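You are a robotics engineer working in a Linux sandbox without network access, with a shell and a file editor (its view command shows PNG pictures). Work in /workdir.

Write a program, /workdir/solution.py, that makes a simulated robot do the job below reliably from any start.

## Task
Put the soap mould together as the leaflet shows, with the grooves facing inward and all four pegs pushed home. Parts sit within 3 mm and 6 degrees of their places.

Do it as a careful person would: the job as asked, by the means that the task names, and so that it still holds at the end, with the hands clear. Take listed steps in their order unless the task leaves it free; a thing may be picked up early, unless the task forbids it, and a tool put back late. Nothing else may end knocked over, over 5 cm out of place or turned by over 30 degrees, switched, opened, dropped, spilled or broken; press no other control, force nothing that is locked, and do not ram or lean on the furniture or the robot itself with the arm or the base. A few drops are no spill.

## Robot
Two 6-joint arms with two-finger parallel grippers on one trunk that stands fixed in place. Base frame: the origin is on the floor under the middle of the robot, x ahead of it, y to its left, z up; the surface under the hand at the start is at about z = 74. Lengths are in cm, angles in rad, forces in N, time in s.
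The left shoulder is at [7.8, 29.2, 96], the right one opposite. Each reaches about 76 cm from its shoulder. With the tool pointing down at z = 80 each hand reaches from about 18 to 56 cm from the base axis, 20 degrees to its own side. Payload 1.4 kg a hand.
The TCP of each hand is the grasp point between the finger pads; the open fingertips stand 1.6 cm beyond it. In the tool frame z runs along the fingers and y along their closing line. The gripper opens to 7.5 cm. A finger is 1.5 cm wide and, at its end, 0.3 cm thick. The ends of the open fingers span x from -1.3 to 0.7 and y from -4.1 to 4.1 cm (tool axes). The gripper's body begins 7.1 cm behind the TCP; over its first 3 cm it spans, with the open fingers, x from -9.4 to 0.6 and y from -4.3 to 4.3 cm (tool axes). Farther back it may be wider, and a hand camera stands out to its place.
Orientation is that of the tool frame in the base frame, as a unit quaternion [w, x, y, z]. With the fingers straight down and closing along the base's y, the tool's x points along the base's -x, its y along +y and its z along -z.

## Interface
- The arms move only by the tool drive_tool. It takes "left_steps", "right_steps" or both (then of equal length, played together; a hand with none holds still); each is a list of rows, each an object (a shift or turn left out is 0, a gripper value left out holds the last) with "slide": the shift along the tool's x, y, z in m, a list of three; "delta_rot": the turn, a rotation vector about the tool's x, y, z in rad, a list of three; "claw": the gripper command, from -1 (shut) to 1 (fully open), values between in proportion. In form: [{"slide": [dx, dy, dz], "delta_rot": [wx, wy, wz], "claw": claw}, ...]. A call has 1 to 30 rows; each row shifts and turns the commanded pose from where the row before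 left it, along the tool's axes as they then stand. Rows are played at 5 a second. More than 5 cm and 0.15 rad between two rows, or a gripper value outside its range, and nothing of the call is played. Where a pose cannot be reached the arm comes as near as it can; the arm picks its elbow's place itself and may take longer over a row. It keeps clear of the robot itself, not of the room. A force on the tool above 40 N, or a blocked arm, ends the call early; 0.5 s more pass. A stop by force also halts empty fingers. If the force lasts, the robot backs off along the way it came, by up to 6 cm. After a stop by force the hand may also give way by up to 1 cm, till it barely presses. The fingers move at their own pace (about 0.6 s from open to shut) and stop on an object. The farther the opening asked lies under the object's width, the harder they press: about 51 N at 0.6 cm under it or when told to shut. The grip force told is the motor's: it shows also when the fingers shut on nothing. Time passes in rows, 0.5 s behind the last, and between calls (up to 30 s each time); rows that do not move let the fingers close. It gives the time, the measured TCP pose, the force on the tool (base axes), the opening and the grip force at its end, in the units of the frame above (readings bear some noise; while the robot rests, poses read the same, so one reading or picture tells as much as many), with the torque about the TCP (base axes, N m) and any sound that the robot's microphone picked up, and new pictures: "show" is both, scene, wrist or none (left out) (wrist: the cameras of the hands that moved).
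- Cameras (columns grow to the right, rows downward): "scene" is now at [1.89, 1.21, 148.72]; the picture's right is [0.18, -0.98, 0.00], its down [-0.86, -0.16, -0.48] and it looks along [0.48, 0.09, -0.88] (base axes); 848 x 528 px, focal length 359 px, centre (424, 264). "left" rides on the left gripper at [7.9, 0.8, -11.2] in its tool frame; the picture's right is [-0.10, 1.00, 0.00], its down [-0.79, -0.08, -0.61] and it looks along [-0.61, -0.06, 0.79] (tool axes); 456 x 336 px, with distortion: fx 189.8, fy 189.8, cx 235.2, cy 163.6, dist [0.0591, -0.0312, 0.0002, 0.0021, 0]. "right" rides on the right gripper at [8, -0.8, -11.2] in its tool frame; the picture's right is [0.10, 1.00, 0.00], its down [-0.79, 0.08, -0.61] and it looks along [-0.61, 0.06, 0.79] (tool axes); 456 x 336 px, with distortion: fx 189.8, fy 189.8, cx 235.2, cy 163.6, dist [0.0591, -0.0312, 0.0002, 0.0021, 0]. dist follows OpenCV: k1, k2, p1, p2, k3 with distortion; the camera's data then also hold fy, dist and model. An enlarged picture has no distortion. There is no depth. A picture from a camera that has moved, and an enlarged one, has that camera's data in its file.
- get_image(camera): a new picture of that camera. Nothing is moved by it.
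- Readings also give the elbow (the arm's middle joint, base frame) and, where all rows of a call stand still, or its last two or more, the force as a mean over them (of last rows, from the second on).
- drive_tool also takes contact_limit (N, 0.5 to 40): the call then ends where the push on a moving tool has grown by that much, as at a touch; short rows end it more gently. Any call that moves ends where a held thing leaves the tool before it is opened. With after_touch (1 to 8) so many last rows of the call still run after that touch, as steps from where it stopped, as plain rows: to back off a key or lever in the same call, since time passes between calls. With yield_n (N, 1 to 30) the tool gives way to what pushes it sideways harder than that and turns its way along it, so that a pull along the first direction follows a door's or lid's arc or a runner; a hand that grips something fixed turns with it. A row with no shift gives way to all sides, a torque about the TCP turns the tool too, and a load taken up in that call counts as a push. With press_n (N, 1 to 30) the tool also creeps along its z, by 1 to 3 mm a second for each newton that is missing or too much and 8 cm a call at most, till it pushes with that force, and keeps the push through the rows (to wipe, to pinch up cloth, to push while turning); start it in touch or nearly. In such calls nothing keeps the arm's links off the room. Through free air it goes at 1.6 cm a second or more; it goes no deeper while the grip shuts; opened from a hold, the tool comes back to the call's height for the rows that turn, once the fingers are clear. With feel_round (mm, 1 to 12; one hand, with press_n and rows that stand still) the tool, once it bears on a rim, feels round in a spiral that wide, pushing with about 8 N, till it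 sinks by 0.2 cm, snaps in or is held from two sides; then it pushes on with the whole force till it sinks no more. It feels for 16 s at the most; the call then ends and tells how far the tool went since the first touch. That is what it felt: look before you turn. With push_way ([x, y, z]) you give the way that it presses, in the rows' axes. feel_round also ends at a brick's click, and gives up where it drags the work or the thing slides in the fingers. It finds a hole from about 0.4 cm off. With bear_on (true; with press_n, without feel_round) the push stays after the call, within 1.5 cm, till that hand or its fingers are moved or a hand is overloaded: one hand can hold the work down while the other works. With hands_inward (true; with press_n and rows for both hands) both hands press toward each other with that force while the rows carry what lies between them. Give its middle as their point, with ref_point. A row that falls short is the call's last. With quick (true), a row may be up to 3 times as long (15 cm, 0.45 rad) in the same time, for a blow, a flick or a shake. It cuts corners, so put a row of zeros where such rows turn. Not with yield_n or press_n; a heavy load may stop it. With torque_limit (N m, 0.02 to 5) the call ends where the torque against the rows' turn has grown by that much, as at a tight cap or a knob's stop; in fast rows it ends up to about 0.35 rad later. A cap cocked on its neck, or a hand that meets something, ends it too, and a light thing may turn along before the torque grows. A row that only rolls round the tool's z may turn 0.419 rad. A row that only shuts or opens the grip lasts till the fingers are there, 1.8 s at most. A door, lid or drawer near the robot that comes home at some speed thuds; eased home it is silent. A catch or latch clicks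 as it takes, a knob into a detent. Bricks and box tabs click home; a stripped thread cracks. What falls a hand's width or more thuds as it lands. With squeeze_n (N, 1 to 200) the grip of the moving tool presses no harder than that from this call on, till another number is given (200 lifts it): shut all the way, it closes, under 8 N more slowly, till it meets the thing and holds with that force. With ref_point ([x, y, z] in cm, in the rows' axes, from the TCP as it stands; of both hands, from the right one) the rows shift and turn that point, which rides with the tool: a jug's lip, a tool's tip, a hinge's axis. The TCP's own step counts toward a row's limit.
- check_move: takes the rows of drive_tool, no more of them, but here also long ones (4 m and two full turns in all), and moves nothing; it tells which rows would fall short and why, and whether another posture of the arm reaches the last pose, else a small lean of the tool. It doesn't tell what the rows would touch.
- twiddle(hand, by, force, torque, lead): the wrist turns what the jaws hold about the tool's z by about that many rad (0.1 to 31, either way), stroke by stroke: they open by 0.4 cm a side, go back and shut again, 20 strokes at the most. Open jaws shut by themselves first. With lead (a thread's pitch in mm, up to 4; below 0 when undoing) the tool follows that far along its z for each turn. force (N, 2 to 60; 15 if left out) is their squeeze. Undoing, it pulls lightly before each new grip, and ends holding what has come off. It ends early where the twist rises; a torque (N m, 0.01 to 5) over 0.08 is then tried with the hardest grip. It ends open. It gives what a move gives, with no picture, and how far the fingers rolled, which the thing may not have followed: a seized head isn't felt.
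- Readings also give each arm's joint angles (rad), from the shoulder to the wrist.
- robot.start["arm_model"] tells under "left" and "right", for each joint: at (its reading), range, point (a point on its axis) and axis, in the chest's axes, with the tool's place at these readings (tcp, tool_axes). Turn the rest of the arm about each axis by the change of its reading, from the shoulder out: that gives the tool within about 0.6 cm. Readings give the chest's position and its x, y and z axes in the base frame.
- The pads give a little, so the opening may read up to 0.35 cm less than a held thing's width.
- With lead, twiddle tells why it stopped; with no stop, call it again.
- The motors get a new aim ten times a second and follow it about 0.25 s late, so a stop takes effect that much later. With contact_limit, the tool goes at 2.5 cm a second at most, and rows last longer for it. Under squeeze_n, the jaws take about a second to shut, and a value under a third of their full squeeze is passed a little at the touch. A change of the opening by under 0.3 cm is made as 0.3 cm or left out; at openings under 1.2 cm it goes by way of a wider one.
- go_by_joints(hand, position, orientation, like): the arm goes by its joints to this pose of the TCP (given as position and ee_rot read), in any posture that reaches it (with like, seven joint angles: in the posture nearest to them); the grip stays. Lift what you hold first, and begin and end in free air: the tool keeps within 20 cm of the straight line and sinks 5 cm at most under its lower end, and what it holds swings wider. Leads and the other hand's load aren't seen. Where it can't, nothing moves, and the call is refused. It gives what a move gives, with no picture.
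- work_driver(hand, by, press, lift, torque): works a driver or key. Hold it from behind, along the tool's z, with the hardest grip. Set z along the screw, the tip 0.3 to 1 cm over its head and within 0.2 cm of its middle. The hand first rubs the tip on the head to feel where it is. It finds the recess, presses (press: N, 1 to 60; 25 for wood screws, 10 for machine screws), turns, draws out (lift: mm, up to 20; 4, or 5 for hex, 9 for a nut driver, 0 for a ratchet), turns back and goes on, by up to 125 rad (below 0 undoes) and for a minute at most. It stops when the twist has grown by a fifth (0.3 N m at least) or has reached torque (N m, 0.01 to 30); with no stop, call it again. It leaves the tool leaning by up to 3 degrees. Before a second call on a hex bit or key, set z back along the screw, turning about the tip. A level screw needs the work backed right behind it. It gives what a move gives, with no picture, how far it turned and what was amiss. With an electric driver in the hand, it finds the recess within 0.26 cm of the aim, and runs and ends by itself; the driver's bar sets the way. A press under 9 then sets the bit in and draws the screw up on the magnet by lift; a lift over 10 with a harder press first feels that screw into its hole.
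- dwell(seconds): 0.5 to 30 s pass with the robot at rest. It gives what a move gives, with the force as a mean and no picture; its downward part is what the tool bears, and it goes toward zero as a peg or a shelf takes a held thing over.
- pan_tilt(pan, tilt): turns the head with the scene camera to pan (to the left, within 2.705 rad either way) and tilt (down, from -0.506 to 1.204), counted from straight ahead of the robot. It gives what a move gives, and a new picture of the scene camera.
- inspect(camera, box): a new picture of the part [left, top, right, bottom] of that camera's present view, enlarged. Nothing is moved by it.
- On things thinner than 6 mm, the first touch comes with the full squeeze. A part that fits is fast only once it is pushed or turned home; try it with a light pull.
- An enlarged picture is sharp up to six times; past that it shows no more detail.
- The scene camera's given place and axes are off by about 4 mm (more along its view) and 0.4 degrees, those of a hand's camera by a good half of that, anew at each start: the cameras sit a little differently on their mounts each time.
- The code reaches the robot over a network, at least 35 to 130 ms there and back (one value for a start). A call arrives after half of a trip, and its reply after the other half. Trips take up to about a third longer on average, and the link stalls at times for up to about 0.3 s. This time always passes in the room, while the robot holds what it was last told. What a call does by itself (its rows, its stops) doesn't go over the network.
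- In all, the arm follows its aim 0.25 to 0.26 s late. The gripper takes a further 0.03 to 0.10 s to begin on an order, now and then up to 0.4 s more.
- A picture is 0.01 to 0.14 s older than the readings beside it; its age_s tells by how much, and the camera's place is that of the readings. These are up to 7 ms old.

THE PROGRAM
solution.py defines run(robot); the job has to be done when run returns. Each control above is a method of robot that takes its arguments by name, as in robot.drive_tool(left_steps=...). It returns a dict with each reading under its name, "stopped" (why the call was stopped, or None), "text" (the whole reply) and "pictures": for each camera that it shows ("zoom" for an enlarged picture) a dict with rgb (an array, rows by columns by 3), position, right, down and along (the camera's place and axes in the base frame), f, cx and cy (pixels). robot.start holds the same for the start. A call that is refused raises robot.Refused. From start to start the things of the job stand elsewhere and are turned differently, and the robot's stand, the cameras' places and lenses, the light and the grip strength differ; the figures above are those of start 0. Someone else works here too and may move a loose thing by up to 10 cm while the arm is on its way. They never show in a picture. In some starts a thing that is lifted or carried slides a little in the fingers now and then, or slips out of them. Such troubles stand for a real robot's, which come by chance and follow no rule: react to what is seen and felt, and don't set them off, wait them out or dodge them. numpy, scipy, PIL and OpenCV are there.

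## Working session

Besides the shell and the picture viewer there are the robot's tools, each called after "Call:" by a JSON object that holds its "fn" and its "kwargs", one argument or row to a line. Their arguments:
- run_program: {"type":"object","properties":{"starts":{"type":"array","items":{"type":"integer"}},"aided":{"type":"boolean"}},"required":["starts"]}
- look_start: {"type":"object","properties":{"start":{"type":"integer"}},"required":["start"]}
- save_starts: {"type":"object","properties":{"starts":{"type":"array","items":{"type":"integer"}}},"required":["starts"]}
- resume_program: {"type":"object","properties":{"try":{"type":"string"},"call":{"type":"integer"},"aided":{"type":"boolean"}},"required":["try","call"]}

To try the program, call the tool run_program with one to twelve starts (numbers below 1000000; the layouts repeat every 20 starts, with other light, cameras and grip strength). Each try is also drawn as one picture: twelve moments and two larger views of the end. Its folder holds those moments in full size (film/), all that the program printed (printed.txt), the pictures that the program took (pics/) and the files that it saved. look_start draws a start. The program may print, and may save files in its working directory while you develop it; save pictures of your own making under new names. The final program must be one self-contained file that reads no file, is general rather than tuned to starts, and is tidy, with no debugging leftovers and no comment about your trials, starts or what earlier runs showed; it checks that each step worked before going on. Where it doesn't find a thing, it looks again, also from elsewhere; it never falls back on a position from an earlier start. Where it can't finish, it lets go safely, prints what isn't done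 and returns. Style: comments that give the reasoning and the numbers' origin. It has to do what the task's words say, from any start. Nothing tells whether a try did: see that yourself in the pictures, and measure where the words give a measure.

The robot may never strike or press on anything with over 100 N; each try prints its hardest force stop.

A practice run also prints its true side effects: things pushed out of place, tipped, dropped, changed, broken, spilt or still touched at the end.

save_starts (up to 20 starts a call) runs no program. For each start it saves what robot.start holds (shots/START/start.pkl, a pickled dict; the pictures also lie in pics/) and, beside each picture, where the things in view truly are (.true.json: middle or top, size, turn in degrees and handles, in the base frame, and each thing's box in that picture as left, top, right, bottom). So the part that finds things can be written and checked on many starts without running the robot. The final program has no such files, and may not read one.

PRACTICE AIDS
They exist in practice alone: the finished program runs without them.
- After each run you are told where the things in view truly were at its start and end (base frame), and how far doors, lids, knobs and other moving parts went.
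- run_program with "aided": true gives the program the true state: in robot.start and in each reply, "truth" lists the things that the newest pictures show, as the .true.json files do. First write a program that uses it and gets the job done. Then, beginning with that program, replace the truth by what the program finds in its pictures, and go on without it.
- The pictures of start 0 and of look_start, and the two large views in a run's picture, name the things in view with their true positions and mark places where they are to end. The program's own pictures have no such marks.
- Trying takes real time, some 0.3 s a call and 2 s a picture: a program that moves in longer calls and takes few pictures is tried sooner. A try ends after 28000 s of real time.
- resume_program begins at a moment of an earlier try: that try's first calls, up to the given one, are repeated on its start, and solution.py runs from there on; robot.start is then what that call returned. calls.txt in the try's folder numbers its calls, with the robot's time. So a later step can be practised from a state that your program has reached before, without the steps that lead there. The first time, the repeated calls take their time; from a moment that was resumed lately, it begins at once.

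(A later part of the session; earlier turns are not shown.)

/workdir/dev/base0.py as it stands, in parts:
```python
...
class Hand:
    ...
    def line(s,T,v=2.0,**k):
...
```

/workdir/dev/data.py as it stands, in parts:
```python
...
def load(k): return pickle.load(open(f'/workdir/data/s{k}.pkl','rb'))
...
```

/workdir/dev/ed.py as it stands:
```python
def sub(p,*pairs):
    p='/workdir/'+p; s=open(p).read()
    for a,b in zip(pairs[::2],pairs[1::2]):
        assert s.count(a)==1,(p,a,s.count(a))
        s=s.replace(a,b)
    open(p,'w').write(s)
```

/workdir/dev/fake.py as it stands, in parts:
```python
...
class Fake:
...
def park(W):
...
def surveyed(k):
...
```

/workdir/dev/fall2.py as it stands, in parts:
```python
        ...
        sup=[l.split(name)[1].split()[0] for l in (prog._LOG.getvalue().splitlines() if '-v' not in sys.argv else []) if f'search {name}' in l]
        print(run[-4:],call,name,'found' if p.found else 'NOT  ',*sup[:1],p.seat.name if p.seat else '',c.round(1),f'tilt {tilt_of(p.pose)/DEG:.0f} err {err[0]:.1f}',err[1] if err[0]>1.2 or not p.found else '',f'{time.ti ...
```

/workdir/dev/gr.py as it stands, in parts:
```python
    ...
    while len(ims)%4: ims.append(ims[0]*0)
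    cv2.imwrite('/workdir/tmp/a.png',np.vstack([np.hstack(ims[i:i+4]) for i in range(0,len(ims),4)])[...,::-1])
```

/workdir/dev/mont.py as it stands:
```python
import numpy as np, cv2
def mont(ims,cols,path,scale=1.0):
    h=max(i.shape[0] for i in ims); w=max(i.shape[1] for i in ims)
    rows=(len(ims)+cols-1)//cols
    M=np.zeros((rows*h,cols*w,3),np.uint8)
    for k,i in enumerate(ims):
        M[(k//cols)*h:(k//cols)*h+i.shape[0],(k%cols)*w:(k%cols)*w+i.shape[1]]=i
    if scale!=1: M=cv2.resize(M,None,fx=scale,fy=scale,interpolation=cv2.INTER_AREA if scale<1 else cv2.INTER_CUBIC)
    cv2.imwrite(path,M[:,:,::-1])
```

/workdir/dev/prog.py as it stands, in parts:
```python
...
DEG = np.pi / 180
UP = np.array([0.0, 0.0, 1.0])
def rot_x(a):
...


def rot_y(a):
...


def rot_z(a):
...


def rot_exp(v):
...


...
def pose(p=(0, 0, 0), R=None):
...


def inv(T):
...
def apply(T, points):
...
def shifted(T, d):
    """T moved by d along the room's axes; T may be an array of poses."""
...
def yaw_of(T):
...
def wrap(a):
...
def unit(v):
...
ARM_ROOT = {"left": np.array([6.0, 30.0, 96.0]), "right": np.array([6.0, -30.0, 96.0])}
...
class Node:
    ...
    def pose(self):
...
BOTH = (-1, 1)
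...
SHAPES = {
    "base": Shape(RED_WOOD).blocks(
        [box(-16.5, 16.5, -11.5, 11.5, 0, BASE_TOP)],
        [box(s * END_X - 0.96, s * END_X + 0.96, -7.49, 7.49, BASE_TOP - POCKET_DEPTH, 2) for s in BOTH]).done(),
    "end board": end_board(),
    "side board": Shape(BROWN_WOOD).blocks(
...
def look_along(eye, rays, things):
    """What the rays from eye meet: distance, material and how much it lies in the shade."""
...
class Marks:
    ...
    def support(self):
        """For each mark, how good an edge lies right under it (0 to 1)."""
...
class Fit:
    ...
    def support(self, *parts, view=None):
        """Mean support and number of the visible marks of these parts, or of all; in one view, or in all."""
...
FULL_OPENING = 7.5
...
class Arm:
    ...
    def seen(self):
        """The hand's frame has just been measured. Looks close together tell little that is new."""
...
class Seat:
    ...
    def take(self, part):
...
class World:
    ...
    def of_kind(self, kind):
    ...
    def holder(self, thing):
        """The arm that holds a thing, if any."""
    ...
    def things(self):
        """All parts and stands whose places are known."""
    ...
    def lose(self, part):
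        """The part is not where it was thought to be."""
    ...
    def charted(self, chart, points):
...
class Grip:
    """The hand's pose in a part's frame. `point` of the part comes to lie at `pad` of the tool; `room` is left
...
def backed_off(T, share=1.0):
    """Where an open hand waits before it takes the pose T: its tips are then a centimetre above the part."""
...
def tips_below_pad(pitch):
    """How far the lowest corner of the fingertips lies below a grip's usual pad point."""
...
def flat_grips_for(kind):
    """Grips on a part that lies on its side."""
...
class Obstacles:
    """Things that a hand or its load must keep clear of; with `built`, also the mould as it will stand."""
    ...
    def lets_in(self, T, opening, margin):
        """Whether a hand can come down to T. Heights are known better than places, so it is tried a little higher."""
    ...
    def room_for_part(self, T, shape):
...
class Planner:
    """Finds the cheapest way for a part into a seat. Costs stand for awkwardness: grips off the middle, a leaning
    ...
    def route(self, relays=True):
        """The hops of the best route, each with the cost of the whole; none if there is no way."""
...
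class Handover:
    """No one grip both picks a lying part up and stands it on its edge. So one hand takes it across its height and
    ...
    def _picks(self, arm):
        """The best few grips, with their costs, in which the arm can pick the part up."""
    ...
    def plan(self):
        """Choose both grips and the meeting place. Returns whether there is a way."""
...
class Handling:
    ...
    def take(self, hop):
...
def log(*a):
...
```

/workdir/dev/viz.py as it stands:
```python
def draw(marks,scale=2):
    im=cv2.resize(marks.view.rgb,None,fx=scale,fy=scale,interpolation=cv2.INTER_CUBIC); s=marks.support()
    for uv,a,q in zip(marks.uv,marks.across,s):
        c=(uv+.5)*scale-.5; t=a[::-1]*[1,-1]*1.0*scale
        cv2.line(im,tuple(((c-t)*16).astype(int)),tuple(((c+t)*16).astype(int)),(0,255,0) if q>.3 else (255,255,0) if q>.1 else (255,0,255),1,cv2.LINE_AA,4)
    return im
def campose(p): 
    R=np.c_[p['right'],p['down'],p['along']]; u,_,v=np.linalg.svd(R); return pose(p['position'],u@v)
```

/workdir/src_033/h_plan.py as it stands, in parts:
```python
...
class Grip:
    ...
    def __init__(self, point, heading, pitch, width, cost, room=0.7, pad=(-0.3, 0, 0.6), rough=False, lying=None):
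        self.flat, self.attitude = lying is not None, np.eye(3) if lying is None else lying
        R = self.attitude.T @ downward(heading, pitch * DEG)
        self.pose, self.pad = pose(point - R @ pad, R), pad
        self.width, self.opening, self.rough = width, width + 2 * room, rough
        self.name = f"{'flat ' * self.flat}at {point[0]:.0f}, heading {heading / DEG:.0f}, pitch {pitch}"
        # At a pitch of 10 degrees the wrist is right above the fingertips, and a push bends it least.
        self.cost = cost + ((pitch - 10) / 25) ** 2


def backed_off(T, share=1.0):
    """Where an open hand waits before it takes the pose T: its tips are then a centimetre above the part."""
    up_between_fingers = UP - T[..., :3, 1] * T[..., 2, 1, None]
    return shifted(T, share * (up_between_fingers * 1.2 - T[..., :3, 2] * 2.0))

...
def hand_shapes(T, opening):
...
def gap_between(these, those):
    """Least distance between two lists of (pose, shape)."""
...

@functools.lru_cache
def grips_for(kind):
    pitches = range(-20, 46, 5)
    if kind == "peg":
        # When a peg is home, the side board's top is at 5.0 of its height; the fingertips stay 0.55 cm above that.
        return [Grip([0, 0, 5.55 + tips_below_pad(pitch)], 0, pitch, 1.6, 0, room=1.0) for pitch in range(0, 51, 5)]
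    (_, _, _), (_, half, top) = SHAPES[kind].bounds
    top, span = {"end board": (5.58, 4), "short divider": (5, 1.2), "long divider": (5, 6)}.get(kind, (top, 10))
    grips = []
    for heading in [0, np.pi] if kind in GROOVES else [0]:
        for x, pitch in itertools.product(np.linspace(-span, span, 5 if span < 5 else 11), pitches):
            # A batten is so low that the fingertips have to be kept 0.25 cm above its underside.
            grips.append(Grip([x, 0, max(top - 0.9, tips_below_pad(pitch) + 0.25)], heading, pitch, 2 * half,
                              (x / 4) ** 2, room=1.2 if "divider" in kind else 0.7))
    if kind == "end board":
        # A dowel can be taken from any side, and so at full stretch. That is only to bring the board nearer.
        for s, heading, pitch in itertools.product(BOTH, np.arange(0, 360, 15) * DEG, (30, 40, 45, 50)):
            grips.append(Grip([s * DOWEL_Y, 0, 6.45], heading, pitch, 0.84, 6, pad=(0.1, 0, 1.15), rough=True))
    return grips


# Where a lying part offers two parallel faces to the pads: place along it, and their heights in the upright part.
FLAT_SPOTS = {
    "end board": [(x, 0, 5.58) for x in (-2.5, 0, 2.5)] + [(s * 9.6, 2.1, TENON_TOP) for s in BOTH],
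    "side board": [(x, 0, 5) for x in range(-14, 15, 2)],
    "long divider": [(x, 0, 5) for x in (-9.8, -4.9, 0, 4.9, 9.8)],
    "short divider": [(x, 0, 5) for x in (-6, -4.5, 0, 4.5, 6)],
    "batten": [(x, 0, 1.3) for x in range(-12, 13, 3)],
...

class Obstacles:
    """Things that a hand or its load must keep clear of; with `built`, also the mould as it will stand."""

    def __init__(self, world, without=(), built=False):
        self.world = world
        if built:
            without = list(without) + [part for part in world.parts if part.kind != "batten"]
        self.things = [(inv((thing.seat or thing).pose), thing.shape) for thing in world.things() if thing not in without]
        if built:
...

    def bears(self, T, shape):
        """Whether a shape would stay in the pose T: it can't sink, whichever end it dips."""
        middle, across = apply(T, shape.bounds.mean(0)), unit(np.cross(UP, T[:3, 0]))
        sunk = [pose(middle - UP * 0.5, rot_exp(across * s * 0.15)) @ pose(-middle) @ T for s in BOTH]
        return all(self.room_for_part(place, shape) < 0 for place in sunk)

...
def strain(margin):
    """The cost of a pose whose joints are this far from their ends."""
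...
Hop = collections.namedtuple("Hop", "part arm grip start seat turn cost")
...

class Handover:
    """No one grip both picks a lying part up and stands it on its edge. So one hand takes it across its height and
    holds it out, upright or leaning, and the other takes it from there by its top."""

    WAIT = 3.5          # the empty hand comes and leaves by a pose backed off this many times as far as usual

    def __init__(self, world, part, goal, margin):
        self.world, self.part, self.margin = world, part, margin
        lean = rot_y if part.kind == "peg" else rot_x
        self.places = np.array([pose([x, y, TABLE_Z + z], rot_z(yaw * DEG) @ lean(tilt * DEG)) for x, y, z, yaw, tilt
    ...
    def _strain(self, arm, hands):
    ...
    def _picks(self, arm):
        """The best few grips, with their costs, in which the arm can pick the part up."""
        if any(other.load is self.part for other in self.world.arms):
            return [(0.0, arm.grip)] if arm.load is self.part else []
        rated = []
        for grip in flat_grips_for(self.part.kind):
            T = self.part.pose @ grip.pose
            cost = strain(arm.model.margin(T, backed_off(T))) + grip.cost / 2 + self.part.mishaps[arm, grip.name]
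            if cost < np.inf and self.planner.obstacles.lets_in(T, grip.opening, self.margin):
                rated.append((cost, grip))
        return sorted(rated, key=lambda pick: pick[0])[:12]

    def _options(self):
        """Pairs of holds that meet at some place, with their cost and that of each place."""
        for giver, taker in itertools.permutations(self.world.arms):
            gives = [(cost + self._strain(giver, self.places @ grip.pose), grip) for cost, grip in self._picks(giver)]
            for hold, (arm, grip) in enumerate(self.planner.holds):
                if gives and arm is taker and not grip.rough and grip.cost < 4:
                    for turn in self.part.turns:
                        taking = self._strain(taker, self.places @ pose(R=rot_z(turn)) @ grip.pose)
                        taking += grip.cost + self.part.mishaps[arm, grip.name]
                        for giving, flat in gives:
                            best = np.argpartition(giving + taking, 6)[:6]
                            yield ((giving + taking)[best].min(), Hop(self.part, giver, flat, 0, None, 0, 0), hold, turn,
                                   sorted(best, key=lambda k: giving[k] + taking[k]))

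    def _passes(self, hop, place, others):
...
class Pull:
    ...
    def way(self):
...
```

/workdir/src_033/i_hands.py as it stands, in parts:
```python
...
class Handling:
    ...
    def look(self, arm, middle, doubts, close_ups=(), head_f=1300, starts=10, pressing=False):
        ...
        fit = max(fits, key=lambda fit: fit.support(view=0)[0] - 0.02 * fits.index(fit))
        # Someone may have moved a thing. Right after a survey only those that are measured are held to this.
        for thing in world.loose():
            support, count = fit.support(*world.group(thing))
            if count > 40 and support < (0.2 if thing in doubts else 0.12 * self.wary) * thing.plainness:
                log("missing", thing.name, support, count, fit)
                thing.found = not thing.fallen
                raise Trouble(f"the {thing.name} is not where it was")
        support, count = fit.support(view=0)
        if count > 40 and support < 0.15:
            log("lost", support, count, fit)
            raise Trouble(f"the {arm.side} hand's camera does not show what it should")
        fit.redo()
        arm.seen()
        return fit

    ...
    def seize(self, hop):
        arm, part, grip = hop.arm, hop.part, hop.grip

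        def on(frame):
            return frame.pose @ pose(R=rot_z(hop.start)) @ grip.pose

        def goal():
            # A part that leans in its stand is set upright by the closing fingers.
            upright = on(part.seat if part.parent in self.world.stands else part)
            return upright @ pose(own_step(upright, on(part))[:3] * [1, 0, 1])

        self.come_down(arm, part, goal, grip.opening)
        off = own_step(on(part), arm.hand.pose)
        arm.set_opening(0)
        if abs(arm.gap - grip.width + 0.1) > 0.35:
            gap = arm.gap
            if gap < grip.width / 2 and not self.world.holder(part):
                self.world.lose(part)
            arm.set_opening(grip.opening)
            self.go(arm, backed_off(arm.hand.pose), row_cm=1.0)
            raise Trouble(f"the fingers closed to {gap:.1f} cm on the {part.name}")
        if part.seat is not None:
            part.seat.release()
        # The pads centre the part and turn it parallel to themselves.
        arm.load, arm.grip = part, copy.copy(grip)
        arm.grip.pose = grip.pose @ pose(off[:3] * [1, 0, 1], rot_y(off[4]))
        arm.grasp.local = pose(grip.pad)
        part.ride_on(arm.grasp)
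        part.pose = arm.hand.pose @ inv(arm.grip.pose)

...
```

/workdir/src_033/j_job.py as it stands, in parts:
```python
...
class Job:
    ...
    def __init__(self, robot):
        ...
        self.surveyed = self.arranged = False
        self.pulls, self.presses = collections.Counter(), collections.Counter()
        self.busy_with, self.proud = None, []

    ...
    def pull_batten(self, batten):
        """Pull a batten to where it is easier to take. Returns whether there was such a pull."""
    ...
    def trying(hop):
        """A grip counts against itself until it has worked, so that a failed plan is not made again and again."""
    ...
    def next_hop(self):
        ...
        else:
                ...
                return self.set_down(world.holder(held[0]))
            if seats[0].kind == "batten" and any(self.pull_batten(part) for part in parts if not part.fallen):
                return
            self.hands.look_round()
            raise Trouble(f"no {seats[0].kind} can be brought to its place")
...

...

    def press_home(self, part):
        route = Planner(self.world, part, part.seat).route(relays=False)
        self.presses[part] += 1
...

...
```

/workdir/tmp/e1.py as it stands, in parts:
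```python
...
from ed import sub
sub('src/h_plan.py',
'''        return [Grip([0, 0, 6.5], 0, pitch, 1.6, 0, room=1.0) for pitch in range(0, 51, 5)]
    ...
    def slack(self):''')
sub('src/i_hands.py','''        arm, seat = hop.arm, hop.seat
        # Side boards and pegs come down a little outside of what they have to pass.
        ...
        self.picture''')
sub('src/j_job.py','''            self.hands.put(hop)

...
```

```bash
cd /workdir/dev; cat lib.py; cat data.py | head -20; cat > cover0.py <<'E'
# make plausible resting poses of dropped parts on all layouts -> data/falls.pkl
from fake import *
def world(k,kind):
    W=World(Fake(k)); park(W); D=pickle.load(open(f'/workdir/data/w{k}.pkl','rb'))
    for p in [W.base]+W.stands+W.parts: p.local=D[p.name]; p.found=True
    f=f'/workdir/data/chart{k}.pkl'
    if not os.path.exists(f): S=surveyed(k); pickle.dump((S.from_edge,S.from_other),open(f,'wb'))
    W.from_edge,W.from_other=pickle.load(open(f,'rb'))
    if W.base.pose[0,3]>43.5: W.base.pose=shifted(W.base.pose,np.array([43-W.base.pose[0,3],0,0]))
    for step in W.steps:
        if step[0].kind==kind: break
        for seat,p in zip(step,W.of_kind(step[0].kind)):
            W.lose(p); p.pose=seat.pose; seat.take(p)
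    return W
def settle(W,p,T,rng):
    O=Obstacles(W,[p]); sh=p.shape; mid=sh.bounds.mean(0) if p.kind!='peg' else np.array([0,0,4.7])
    T=shifted(T,UP*(88-apply(T,sh.vertices)[:,2].min()))
    while O.room_for_part(shifted(T,-UP*.2),sh)>0.02: T=shifted(T,-UP*.2)
    L=np.ptp(sh.bounds,axis=0); rad=np.array([np.hypot(*np.delete(L,i)) for i in range(3)])/2
    for i in range(700):
        s=rng.choice([.3,.1,.03]); c=apply(T,mid)
        w=T[:3,:3]@(rng.normal(size=3)*s/rad*(rng.random(3)<.7)); w[2]*=.2
        d=rng.normal(size=3)*s*[.25,.25,.6]; d[2]=-abs(d[2])-0.45*np.linalg.norm(d[:2])
        N=pose(c+d,rot_exp(w))@pose(-c)@T
        if O.room_for_part(N,sh)>0: T=N
    return T
if __name__=='__main__':
    out=[]
    for k in map(int,sys.argv[2:]):
        rng=np.random.default_rng(k)
        for kind,n in (('end board',6),('side board',6),('peg',3),('long divider',1),('short divider',2),('batten',1)):
            for j in range(n):
                W=world(k,kind); ps=W.of_kind(kind); seats=next(s for s in W.steps if s[0].kind==kind)
                order=rng.permutation(len(ps)); so=rng.permutation(len(ps)); m=rng.integers(len(ps))
                for i in range(m): W.lose(ps[order[i]]); ps[order[i]].pose=seats[so[i]].pose; seats[so[i]].take(ps[order[i]])
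                p,seat=ps[order[m]],seats[so[m]]; T=p.pose; W.lose(p); p.found=True
                sh=0 if rng.random()<.7 else rng.random(); dy=wrap(2*(yaw_of(seat.pose)-yaw_of(T)))/2
                c=T[:3,3]+(seat.pose[:3,3]-T[:3,3])*sh; yaw=yaw_of(T)+dy*sh+rng.normal()*10*DEG; s=rng.choice(BOTH)
                if kind=='peg': R=rot_z(rng.uniform(0,6.3))@rot_y(np.pi/2); c=c+rng.normal(size=3)*4
                else: R=rot_z(yaw)@rot_x(s*np.pi/2*(kind!='batten' or rng.random()<.5)); c=c-s*rot_z(yaw)[:,1]*rng.uniform(1,5)+rng.normal(size=3)*1.2
                T=settle(W,p,pose(c,R)@pose(-p.shape.bounds.mean(0)),rng)
                if W.charted(W.from_edge,apply(T,p.shape.bounds.mean(0)))>0.5: out.append((k,kind,order,so,m,T))
        print(k,len(out),flush=True)
    pickle.dump(out,open(f'/workdir/data/falls{sys.argv[1]}.pkl','wb'))
E
export OMP_NUM_THREADS=1; python cover0.py a 0 1 2 3 4 5 6 7 8 9 | tail -1 & python cover0.py b 10 11 12 13 14 15 16 17 18 19 | tail -1; wait
```

```text
import sys,pickle,time,glob,os
sys.path.insert(0,'/workdir/dev')
from mont import mont
for _f in sorted(glob.glob('/workdir/src/[a-z]_*.py')):
    exec(compile(open(_f).read(),_f,'exec'),globals())
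exec(open('/workdir/dev/viz.py').read(),globals())
np.set_printoptions(precision=3,suppress=True,linewidth=170)
def log(*a): pass
from lib import *
def load(k): return pickle.load(open(f'/workdir/data/s{k}.pkl','rb'))
KIND={'soap mould base':('base',0,.9),'mould end board':('end board',90,3.6),'mould side board':('side board',180,2.5),'long divider':('long divider',0,2.5),'top batten':('batten',0,.65),'short divider':('short divider',90,2.5),'mould peg':('peg',0,3.7)}
def truths(tr):
    out=[]
    for t in tr:
        if t['name'] in KIND:
            k,dy,h=KIND[t['name']]; m=t['centre']; out.append((k,pose([m[0],m[1],m[2]-h],rot_z((t['yaw']+dy)*DEG))))
    return out
def views_of(k):
    D=load(k); S=dict(D)['scene']; cam=Node('head',campose(S)); V=[]
    base=table_tint(S['rgb'])
    for n,p in D:
        if n=='tile':
            t=table_tint(p['rgb']); V.append(View(p,Node('zoom',inv(cam.pose)@campose(p),None,cam),base if t is None else t))
    return cam,V,D
9 190
19 190
```

```bash
cd /workdir/dev; cat > cover1.py <<'E'
# which of the made-up falls have a plan: cover1.py a|b [only former failures: f]
from cover0 import *
def case(k,kind,order,so,m,T):
    W=world(k,kind); ps=W.of_kind(kind); seats=next(s for s in W.steps if s[0].kind==kind)
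    for i in range(m): W.lose(ps[order[i]]); ps[order[i]].pose=seats[so[i]].pose; seats[so[i]].take(ps[order[i]])
    p=ps[order[m]]; W.lose(p); p.found=p.fallen=True; p.pose=T
    return W,p,seats[so[m]]
def verdict(W,p,seat):
    if Planner(W,p,seat,0.15).route(): return 'route'
    for margin in (0.3,0.1,-0.1):
        H=Handover(W,p,seat,margin)
        if H.plan(): return f'hand{margin}'
    if any(H._picks(a) for a in W.arms): return 'NO handover'
    H.margin=-99
    return 'NO room' if any(H._picks(a) for a in W.arms) else 'NO reach'
if __name__=='__main__':
    C=pickle.load(open(f'/workdir/data/falls{sys.argv[1]}.pkl','rb'))
    for i,c in enumerate(C):
        W,p,seat=case(*c); t0=time.time(); v=verdict(W,p,seat)
        print(f'{sys.argv[1]}{i}',c[0],p.kind.replace(' ','_'),v.replace(' ','_'),apply(p.pose,p.shape.bounds.mean(0)).round(1),p.pose[2,:3].round(2),f'{time.time()-t0:.0f}s',flush=True)
E
export OMP_NUM_THREADS=1; python cover1.py a > ../tmp/ca.txt 2>&1 & python cover1.py b > ../tmp/cb.txt 2>&1; wait; cat ../tmp/c[ab].txt | awk '{print $3,$4}' | sort | uniq -c
```

```text
      6 batten NO_reach
      3 batten NO_room
      3 batten hand0.3
      8 batten route
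      5 end_board NO_reach
      3 end_board NO_room
      1 end_board hand-0.1
     83 end_board hand0.3
     28 end_board route
      1 long_divider NO_handover
      1 long_divider hand0.1
     18 long_divider hand0.3
      2 peg NO_handover
     15 peg NO_reach
     22 peg NO_room
      8 peg hand-0.1
      1 peg hand0.1
     10 peg hand0.3
      2 peg route
      4 short_divider NO_room
      3 short_divider hand-0.1
      1 short_divider hand0.1
     32 short_divider hand0.3
      1 side_board NO_handover
      3 side_board NO_reach
     10 side_board NO_room
      2 side_board hand-0.1
     85 side_board hand0.3
     19 side_board route
```

```bash
cd /workdir/dev; cat > cover2.py <<'E'
from cover1 import *
CASES={f'{s}{i}':c for s in 'ab' for i,c in enumerate(pickle.load(open(f'/workdir/data/falls{s}.pkl','rb')))}
def top(W,p,label,half=18,px=5):
    c=apply(p.pose,p.shape.bounds.mean(0)); n=int(2*half*px); g=np.linspace(half,-half,n)
    P=np.dstack([*np.meshgrid(c[0]+g,c[1]+g,indexing='ij'),np.full((n,n),74.)]).reshape(-1,3); eye=np.r_[c[:2],200]
    rays=unit(P-eye); reach,mat,_,_=look_along(eye,rays,W.things()); z=(eye[2]+rays[:,2]*reach-74).reshape(n,n)
    own=(look_along(eye,rays,[p])[0]<=reach+1e-6).reshape(n,n)&(z>.02)
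    im=np.dstack([60+z*24+(z>.02)*30]*3).clip(0,255); im[own]*=[.3,.6,1.6]; im[(W.charted(W.from_edge,P)<=0).reshape(n,n)&(z<.02)]=0; im[(W.charted(W.from_other,P)<=0).reshape(n,n)&(z<.02)]=[120,60,0]
    im=np.ascontiguousarray(im.clip(0,255).astype(np.uint8))
    for a in W.arms:
        d=ARM_ROOT[a.side][:2]-c[:2]; u=unit(d); cv2.line(im,tuple(int(v) for v in n/2-u[::-1]*n*.42),tuple(int(v) for v in n/2-u[::-1]*n*.5),(0,255,0),1); label+=f' {np.linalg.norm(d):.0f}'
    cv2.putText(im,label,(2,11),0,.4,(0,255,255),1); im[-1]=im[:,-1]=255; return im
def sheet(ims,n=8):
    ims+=[ims[0]*0]*(-len(ims)%n); cv2.imwrite('/workdir/tmp/a.png',np.vstack([np.hstack(ims[i:i+n]) for i in range(0,len(ims),n)]))
BAD=sorted((l.split()[:4] for f in 'ab' for l in open(f'/workdir/tmp/c{f}.txt') if 'NO_' in l),key=lambda l:l[2:])
if __name__=='__main__':
    sheet([top(*case(*CASES[l[0]])[:2],l[0]+' '+l[3][3:],*((9,10) if l[2]=='peg' else ())) for l in BAD])
E
python cover2.py
```

```text
(no output)
```

View /workdir/tmp/a.png

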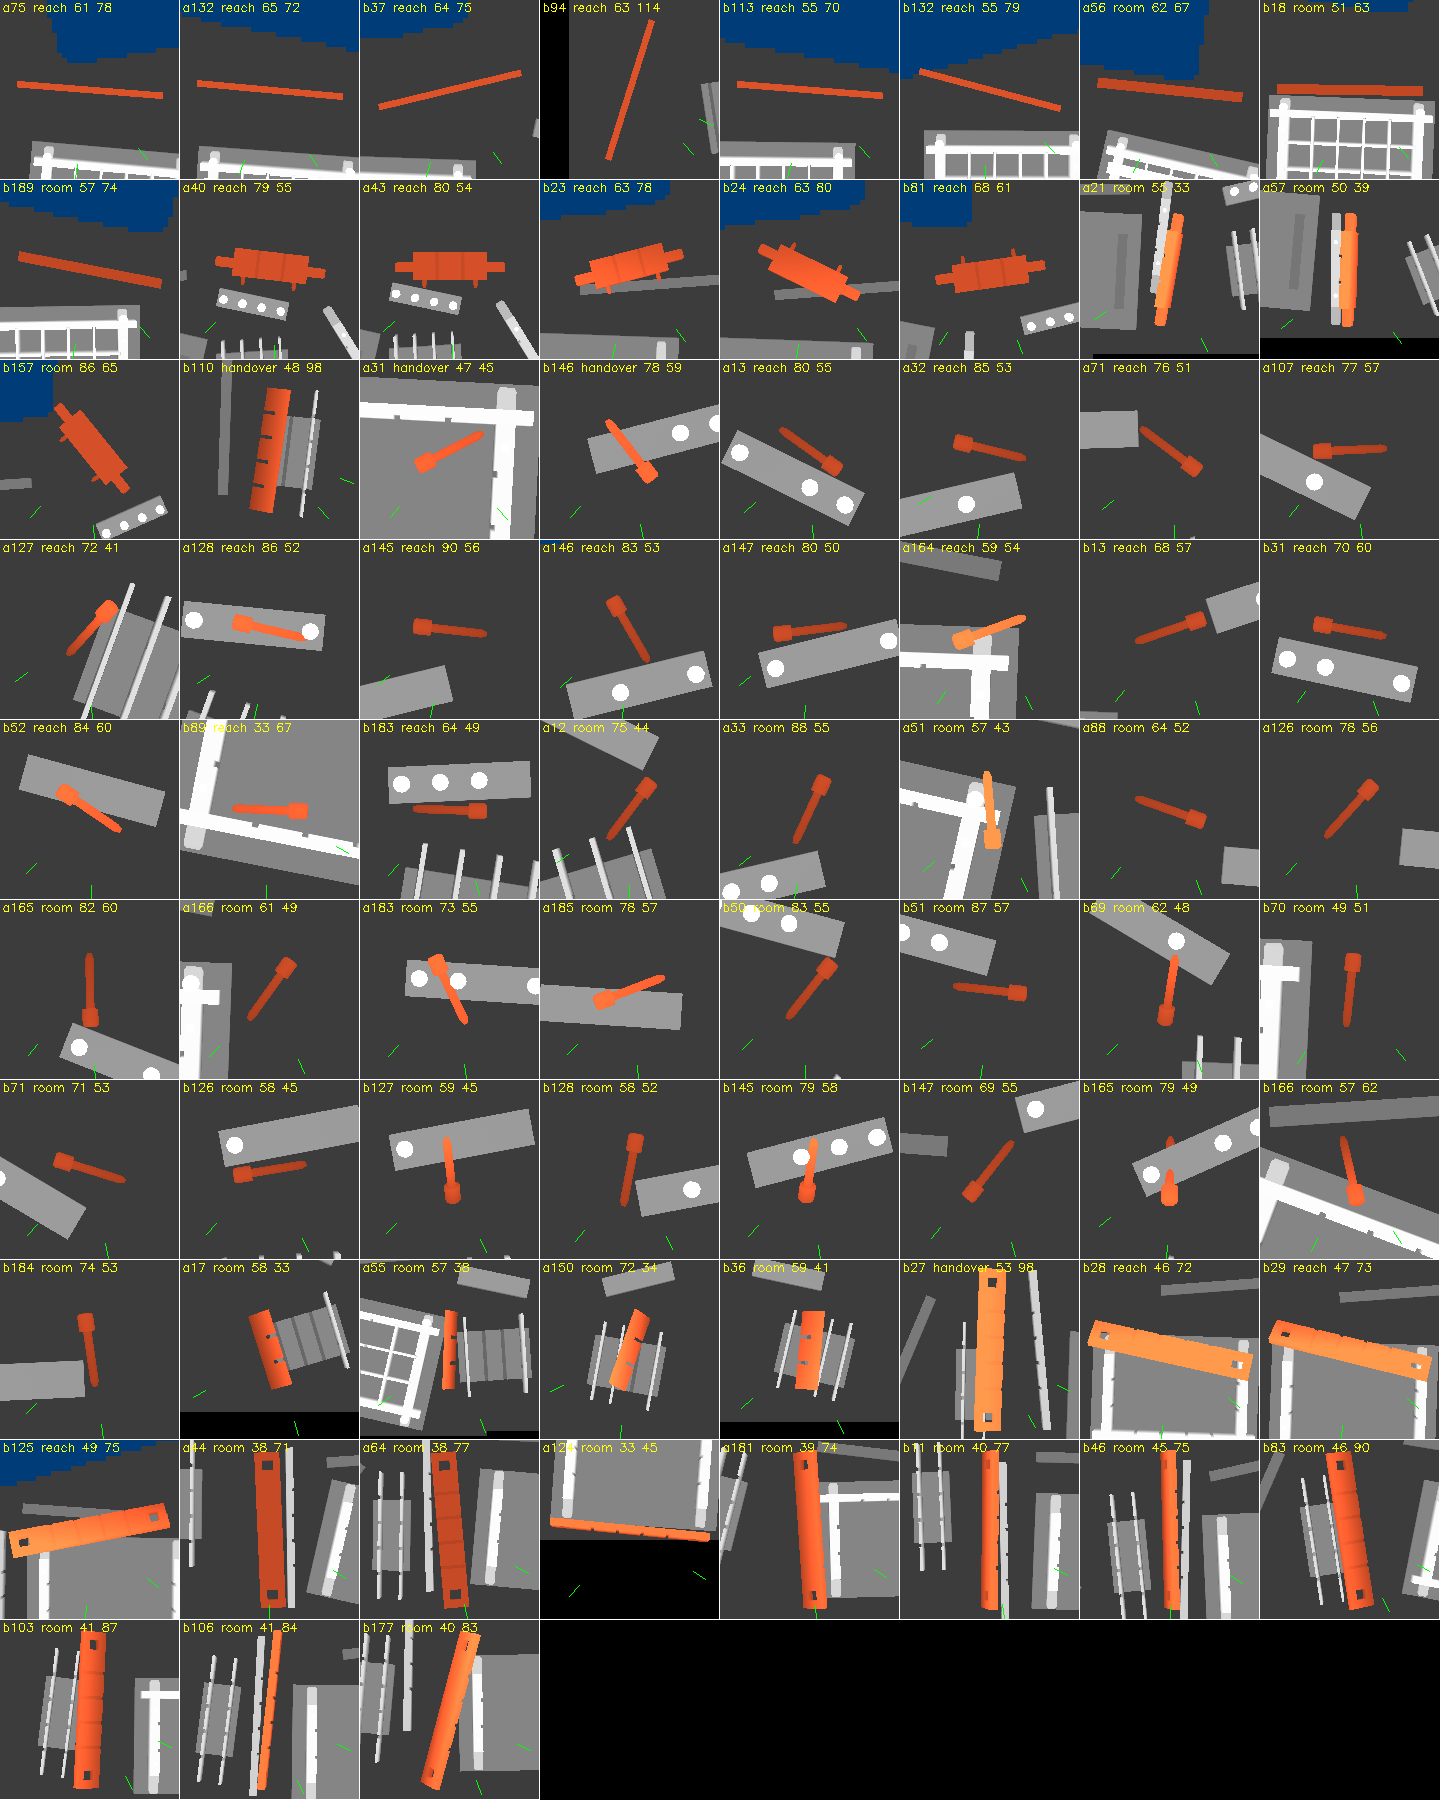

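```bash
cd /workdir/dev; python - <<'E'
from ed import sub
sub('dev/cover1.py','''p.pose=T
''','''p.pose=T
    if kind=='peg': p.pose=T@pose(R=rot_z(np.arctan2(-T[2,1],-T[2,0])))
''','''    for i,c in enumerate(C):
''','''    for i,c in enumerate(C):
        if sys.argv[2:] and not any(k in c[1] or k==f'{sys.argv[1]}{i}' for k in sys.argv[2:]): continue
''')
E
cat > cover.sh <<'E'
#!/bin/bash
# redo some cases and merge them into tmp/c[ab].txt
cd /workdir/dev; export OMP_NUM_THREADS=1
for s in a b; do (python cover1.py $s "$@" > ../tmp/n$s.txt 2>&1; cat ../tmp/n$s.txt ../tmp/c$s.txt | grep "^$s[0-9]" | awk '!seen[$1]++' > ../tmp/m$s.txt; mv ../tmp/m$s.txt ../tmp/c$s.txt) & done; wait
grep -hv "^[ab][0-9]" ../tmp/n[ab].txt | tail -8
cat ../tmp/c[ab].txt | awk '{print $3,$4}' | sort | uniq -c | awk '{a[$2]=a[$2]" "$3":"$1} END{for(k in a) print k,a[k]}'
E
bash cover.sh peg; cat > q.py <<'E'
from cover2 import *
sheet([top(*case(*CASES[l[0]])[:2],l[0]+' '+l[3][3:],18,5) for l in BAD if l[2]=='peg'])
E
python q.py
```

```text
long_divider  NO_handover:1 hand0.1:1 hand0.3:18
side_board  NO_handover:1 NO_reach:3 NO_room:10 hand-0.1:2 hand0.3:85 route:19
short_divider  NO_room:4 hand-0.1:3 hand0.1:1 hand0.3:32
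batten  NO_reach:6 NO_room:3 hand0.3:3 route:8
peg  NO_handover:2 NO_reach:6 NO_room:20 hand-0.1:6 hand0.3:24 route:2
end_board  NO_reach:5 NO_room:3 hand-0.1:1 hand0.3:83 route:28
```

View /workdir/tmp/a.png

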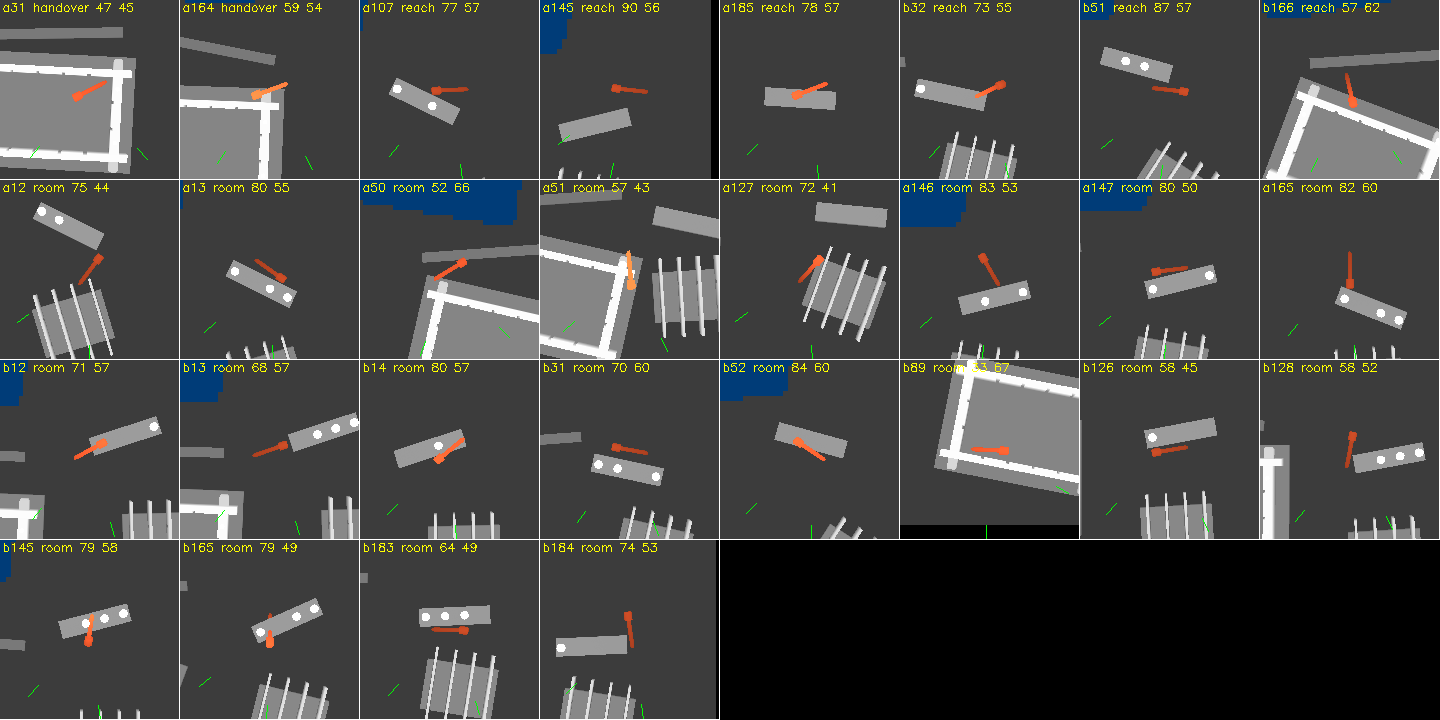

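```bash
cd /workdir/dev; cat > q.py <<'E'
from cover2 import *
def family(kind):
    if kind=='peg':
        for z,skew,roll,h,pitch in itertools.product((1.5,2.5,3.5,6.5),(0,-25,25,-45,45),(0,-20,20),(0,180),range(-30,51,10)):
            w=0.85 if z<5 else 1.6
            g=Grip([0.45-tips_below_pad(pitch)-0.2*bool(roll),0,z],(h+skew)*DEG,pitch,w,0,lying=rot_y(np.pi/2))
            yield (z>5,abs(skew),abs(roll)),pose(R=rot_z(roll*DEG))@g.pose,w/np.cos(skew*DEG)+1.7*abs(np.tan(skew*DEG))+1.0
    else:
        for g in flat_grips_for(kind):
            for skew,roll in itertools.product((0,-20,20,-40,40),(0,-12,12,-25,25)):
                op=g.width/np.cos(skew*DEG)+1.7*abs(np.tan(skew*DEG))+1.1
                if op<7.6: yield (0,abs(skew),abs(roll)),g.pose@pose(g.pad,rot_exp(g.pose[:3,:3].T@g.attitude.T@UP*skew*DEG)@rot_exp(g.pose[0,:3]*roll*DEG))@pose(-np.array(g.pad))@pose([0,0,-abs(np.sin(roll*DEG))*0.6]),op
for l in BAD[int(sys.argv[1])::2]:
    W,p,seat=case(*CASES[l[0]]); O=Obstacles(W,[p]); F=list(family(p.kind)); T=p.pose@np.array([f[1] for f in F]); ok=set()
    for a in W.arms:
        for i in np.flatnonzero(a.model.margin(T,backed_off(T))>0.03):
            if F[i][0] not in ok and O.lets_in(T[i],F[i][2],0.05): ok.add(F[i][0])
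    print(l[2],l[0],l[3][3:],*[f"{'H'*h}s{s}r{r}" for h,s,r in sorted(ok)][:5],flush=True)
E
export OMP_NUM_THREADS=1; (python q.py 0 & python q.py 1; wait) | sort
```

```text
batten a132 reach s40r0
batten a56 room
batten a75 reach s40r0
batten b113 reach s0r12 s20r0 s40r0
batten b132 reach s0r12 s20r0 s40r0
batten b18 room
batten b189 room
batten b37 reach s0r12 s20r0 s40r0
batten b94 reach s0r12 s20r0 s40r0
end_board a21 room s0r25 s20r25 s40r12 s40r25
end_board a40 reach s20r0 s40r0
end_board a43 reach s40r0
end_board a57 room s0r12 s0r25 s20r0 s20r12 s20r25
end_board b157 room s20r0
end_board b23 reach s0r25 s20r12 s20r25 s40r0 s40r12
end_board b24 reach s0r25 s20r12 s20r25 s40r0 s40r12
end_board b81 reach s40r0
long_divider b110 handover s0r12 s0r25 s20r12 s20r25
peg a107 reach s25r0
peg a12 room s25r0 Hs25r0 Hs45r0
peg a127 room s0r0 s0r20 s25r20 s45r20
peg a13 room
peg a145 reach s0r20 s25r0 s25r20 s45r0 Hs0r20
peg a146 room s0r0 s25r0 s45r0 Hs0r0 Hs0r20
peg a147 room
peg a164 handover s0r0 s0r20 s25r0 s25r20 s45r0
peg a165 room
peg a185 reach s45r0 s45r20 Hs0r20 Hs25r0 Hs25r20
peg a31 handover s0r0 s25r0 s45r0 Hs0r0 Hs0r20
peg a50 room s0r0 s0r20 s25r0 s25r20 s45r0
peg a51 room s25r20 s45r20 Hs0r0 Hs0r20 Hs25r20
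peg b12 room s0r20 s25r0 s25r20 s45r0 s45r20
peg b126 room
peg b128 room Hs0r0 Hs0r20 Hs25r0 Hs45r0
peg b13 room s0r20 s25r0 s25r20 s45r0 Hs0r20
peg b14 room s0r20 s25r20 s45r20 Hs0r0 Hs0r20
peg b145 room s45r20 Hs0r0 Hs0r20 Hs25r0 Hs25r20
peg b165 room Hs25r20
peg b166 reach s0r0 s25r0 s45r0 Hs25r20
peg b183 room
peg b184 room Hs0r0 Hs0r20 Hs25r0 Hs45r0
peg b31 room
peg b32 reach s0r20 s25r0 s25r20 s45r0 s45r20
peg b51 reach s0r20 s45r0 Hs0r20 Hs25r0 Hs25r20
peg b52 room s0r20 s25r20 s45r20 Hs0r0 Hs0r20
peg b89 room s0r20 Hs0r20
short_divider a150 room s0r12
short_divider a17 room s0r12 s0r25 s20r12 s20r25
short_divider a55 room
short_divider b36 room s20r12 s20r25
side_board a124 room
side_board a181 room s0r12 s0r25 s20r12 s20r25
side_board a44 room
side_board a64 room
side_board b103 room s0r12 s0r25 s20r12 s20r25
side_board b106 room
side_board b11 room
side_board b125 reach s0r25 s20r12 s20r25
side_board b177 room s0r12 s0r25 s20r0 s20r12 s20r25
side_board b27 handover s0r0 s0r12 s0r25 s20r0 s20r12
side_board b28 reach s0r12 s0r25 s20r0 s20r12 s20r25
side_board b29 reach s0r25 s20r25
side_board b46 room
side_board b83 room s0r12 s20r12 s20r25
```

```bash
cd /workdir; cat > dev/e.py <<'E'
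from ed import sub
s=open('/workdir/src/h_plan.py').read()
a=s.index('@functools.lru_cache\ndef flat_grips_for'); b=s.index('class Obstacles')
s=s[:a]+'''@functools.lru_cache
def flat_grips_for(kind, skew, roll):
    """Grips on a part that lies on its side, off square by so many degrees about the upright and about its length."""
    shape, grips = SHAPES[kind], []
    half = shape.bounds[1, 1]
    for heading, pitch in itertools.product((skew * DEG, np.pi + skew * DEG), (-30, -15, 0, 15, 30, 40, 50)):
        grip = functools.partial(Grip, heading=heading, pitch=pitch, room=0.55, rough=bool(skew or roll))
        if kind == "peg":
            # Its axis lies 0.6 cm above the table, and the fingertips have to reach past that. The head is the last
            # choice, as it is what the other hand needs.
            grips += [grip([0.45 - tips_below_pad(pitch), 0, z], width=width, cost=(z - 2.5) ** 2 + (pitch / 15) ** 2,
                           lying=rot_x(roll * DEG) @ rot_y(np.pi / 2)) for z, width in ((2, 0.85), (3.2, 0.85), (6.4, 1.6))]
        for face, (x, low, high) in itertools.product(BOTH, FLAT_SPOTS.get(kind, [])):
            # The fingertips keep 0.25 cm above the underside if the higher one then still covers 0.35 cm of the edge.
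            tips = min(0.25 - half, half - 0.35 - abs(np.sin(roll * DEG)) * (high - low) / 2)
            grips.append(grip([x, face * (tips + tips_below_pad(pitch)), (low + high) / 2], width=high - low,
                              cost=(x / 5) ** 2 + (pitch / 60 / half) ** 2, lying=rot_x(face * np.pi / 2 + roll * DEG)))
    return [grip for grip in grips if grip.opening < FULL_OPENING
            and gap_between(hand_shapes(grip.pose, grip.span + 0.5), [(np.eye(4), shape)]) > 0.1]


'''+s[b:]
open('/workdir/src/h_plan.py','w').write(s)
sub('src/h_plan.py','''        self.pose, self.pad = pose(point - R @ pad, R), pad
        self.width, self.opening, self.rough = width, width + 2 * room, rough
''','''        self.pose, self.point, self.pad = pose(point - R @ pad, R), np.array(point), pad
        # Met askew, a part takes up more of the opening, by its own width and by the fingers' 1.7 cm.
        self.skew = wrap(2 * heading) / 2 * self.flat
        self.width, self.span = width, width / np.cos(self.skew) + 1.7 * abs(np.tan(self.skew))
        self.opening, self.rough = self.span + 2 * room, rough
''','''        self.cost = cost + ((pitch - 10) / 25) ** 2
''','''        self.cost = cost + ((pitch - 10) / 25) ** 2

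    def shut_to(self, gap):
        """The hand's pose with the fingers shut. A part met askew turns toward the pads, and their gap tells how far."""
        turn = self.skew * np.interp(gap, [self.width, self.span + 0.01], [1, 0])
        return pose(self.point, rot_exp(-turn * self.attitude[2])) @ pose(-self.point) @ self.pose
''','''class Handover:
''','''def flat_picks(part, arm, obstacles, margin, skew=0, roll=0):
    """The best few hops by which an arm can pick up a lying part."""
    hops = []
    for grip in flat_grips_for(part.kind, skew, roll):
        T = part.pose @ grip.pose
        cost = strain(arm.model.margin(T, backed_off(T))) + grip.cost / 2 + part.mishaps[arm, grip.name]
        if cost < np.inf and obstacles.lets_in(T, grip.opening, margin):
            if not skew or obstacles.lets_lie(T @ inv(grip.shut_to(0)), part.shape):
                hops.append(Hop(part, arm, grip, 0, None, 0, cost))
    return sorted(hops, key=lambda hop: hop.cost)[:12]


def any_pick(world, part):
    """A hop that gets hold of a lying part at all, as squarely as may be; None if there is none."""
    obstacles = Obstacles(world, [part])
    hops = [hop._replace(cost=hop.cost + (skew / 10) ** 2 + (roll / 6) ** 2) for arm in world.arms
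            for skew, roll in itertools.product((0, -20, 20, -40, 40), (0, -14, 14))
            for hop in flat_picks(part, arm, obstacles, 0.0, skew, roll)]
    return min(hops, key=lambda hop: hop.cost, default=None)


class Handover:
''','''        """The best few grips, with their costs, in which the arm can pick the part up."""
        if any(other.load is self.part for other in self.world.arms):
            return [(0.0, arm.grip)] if arm.load is self.part else []
        rated = []
        for grip in flat_grips_for(self.part.kind):
            T = self.part.pose @ grip.pose
            cost = strain(arm.model.margin(T, backed_off(T))) + grip.cost / 2 + self.part.mishaps[arm, grip.name]
            if cost < np.inf and self.planner.obstacles.lets_in(T, grip.opening, self.margin):
                rated.append((cost, grip))
        return sorted(rated, key=lambda pick: pick[0])[:12]
''','''        if self.world.holder(self.part):
            return [Hop(self.part, arm, arm.grip, 0, None, 0, 0.0)] * (arm.load is self.part)
        return flat_picks(self.part, arm, self.planner.obstacles, self.margin)
''','''            gives = [(cost + self._strain(giver, self.places @ grip.pose), grip) for cost, grip in self._picks(giver)]
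''','''            gives = [(hop.cost + self._strain(giver, self.places @ hop.grip.pose), hop) for hop in self._picks(giver)]
''','''                        for giving, flat in gives:
                            best = np.argpartition(giving + taking, 6)[:6]
                            yield ((giving + taking)[best].min(), Hop(self.part, giver, flat, 0, None, 0, 0), hold, turn,
                                   sorted(best, key=lambda k: giving[k] + taking[k]))
''','''                        for giving, give in gives:
                            best = np.argpartition(giving + taking, range(6))[:6]
                            yield (giving + taking)[best[0]], give, hold, turn, best
''','''    def bears(self, T, shape):
''','''    def lets_lie(self, T, shape):
        """Whether a shape in the pose T would be clear of all but what it lies on."""
        from_other = self.world.charted(self.world.from_other, apply(T, shape.vertices))
        return self.room_for_part(shifted(T, UP * 0.5), shape) > 0 and from_other.min() > 0

    def bears(self, T, shape):
''')
sub('src/i_hands.py','''        if abs(arm.gap - grip.width + 0.1) > 0.35:
''','''        if not grip.width - 0.45 < arm.gap < grip.span + 0.25:
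''','''        arm.grip.pose = grip.pose @ pose(off''','''        arm.grip.pose = grip.shut_to(arm.gap) @ pose(off''',
'''        support, count = fit.support(view=0)
        if count > 40''','''        support, count = fit.support(world.base, *(thing for thing in near if thing.plainness == 1), view=0)
        if count > 40''')
sub('src/j_job.py','''        self.pulls, self.presses = collections.Counter(), collections.Counter()
''','''        self.pulls, self.presses, self.fetches = (collections.Counter() for _ in range(3))
''','''            if seats[0].kind == "batten" and any(self.pull_batten(part) for part in parts if not part.fallen):
                return
''','''            if any(self.fetch(part) if part.fallen else part.kind == "batten" and self.pull_batten(part) for part in parts):
                return
''','''    def press_home(self, part):
''','''    def fetch(self, part):
        """Pick up a part that lies awkwardly, if only to lay it down in a better place. Returns whether there was a way."""
        hop = any_pick(self.world, part) if self.fetches[part] < 4 else None
        if hop is not None:
            log("FETCH", part.name, hop.arm.side, hop.grip.name, hop.grip.point, hop.grip.attitude[2], hop.cost)
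            self.fetches[part] += 1
            with self.trying(hop):
                self.hands.take(hop)
        return hop is not None

    def press_home(self, part):
''')
sub('dev/cover1.py','''    if any(H._picks(a) for a in W.arms): return 'NO handover'
''','''    hop=any_pick(W,p)
    if hop: return f'fetch'
''')
E
cd dev; python e.py; bash cover.sh $(grep -h NO_ ../tmp/c[ab].txt | cut -d' ' -f1); grep -h "fetch\|NO_" ../tmp/c[ab].txt | awk '{print $3,$4,$1,$NF}' | sort | awk '{k=$1" "$2; a[k]=a[k]" "$3"/"$4} END{for(k in a) print k,a[k]}' | sort
```

```text
long_divider  fetch:1 hand0.1:1 hand0.3:18
side_board  NO_reach:1 NO_room:10 fetch:3 hand-0.1:2 hand0.3:85 route:19
short_divider  NO_room:4 hand-0.1:3 hand0.1:1 hand0.3:32
batten  NO_reach:4 NO_room:3 fetch:1 hand0.3:4 route:8
peg  NO_room:7 fetch:18 hand-0.1:8 hand0.1:1 hand0.3:24 route:2
end_board  NO_reach:3 NO_room:2 fetch:3 hand-0.1:1 hand0.3:83 route:28
batten NO_reach  a132/1s a75/1s b37/1s b94/1s
batten NO_room  a56/3s b18/3s b189/1s
batten fetch  b132/1s
end_board NO_reach  a43/1s b23/3s b24/1s
end_board NO_room  a21/2s a57/1s
end_board fetch  a40/1s b157/1s b81/1s
long_divider fetch  b110/2s
peg NO_room  a12/2s a13/1s a147/1s b126/1s b165/1s b183/1s b31/1s
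peg fetch  a107/0s a145/1s a146/3s a164/5s a185/0s a50/4s a51/4s b12/1s b128/8s b13/0s b14/3s b145/1s b166/4s b184/3s b32/1s b51/0s b52/4s b89/1s
short_divider NO_room  a150/2s a17/2s a55/1s b36/2s
side_board NO_reach  b29/2s
side_board NO_room  a124/2s a181/3s a44/5s a64/2s b103/2s b106/3s b11/4s b177/2s b46/2s b83/2s
side_board fetch  b125/2s b27/8s b28/1s
```

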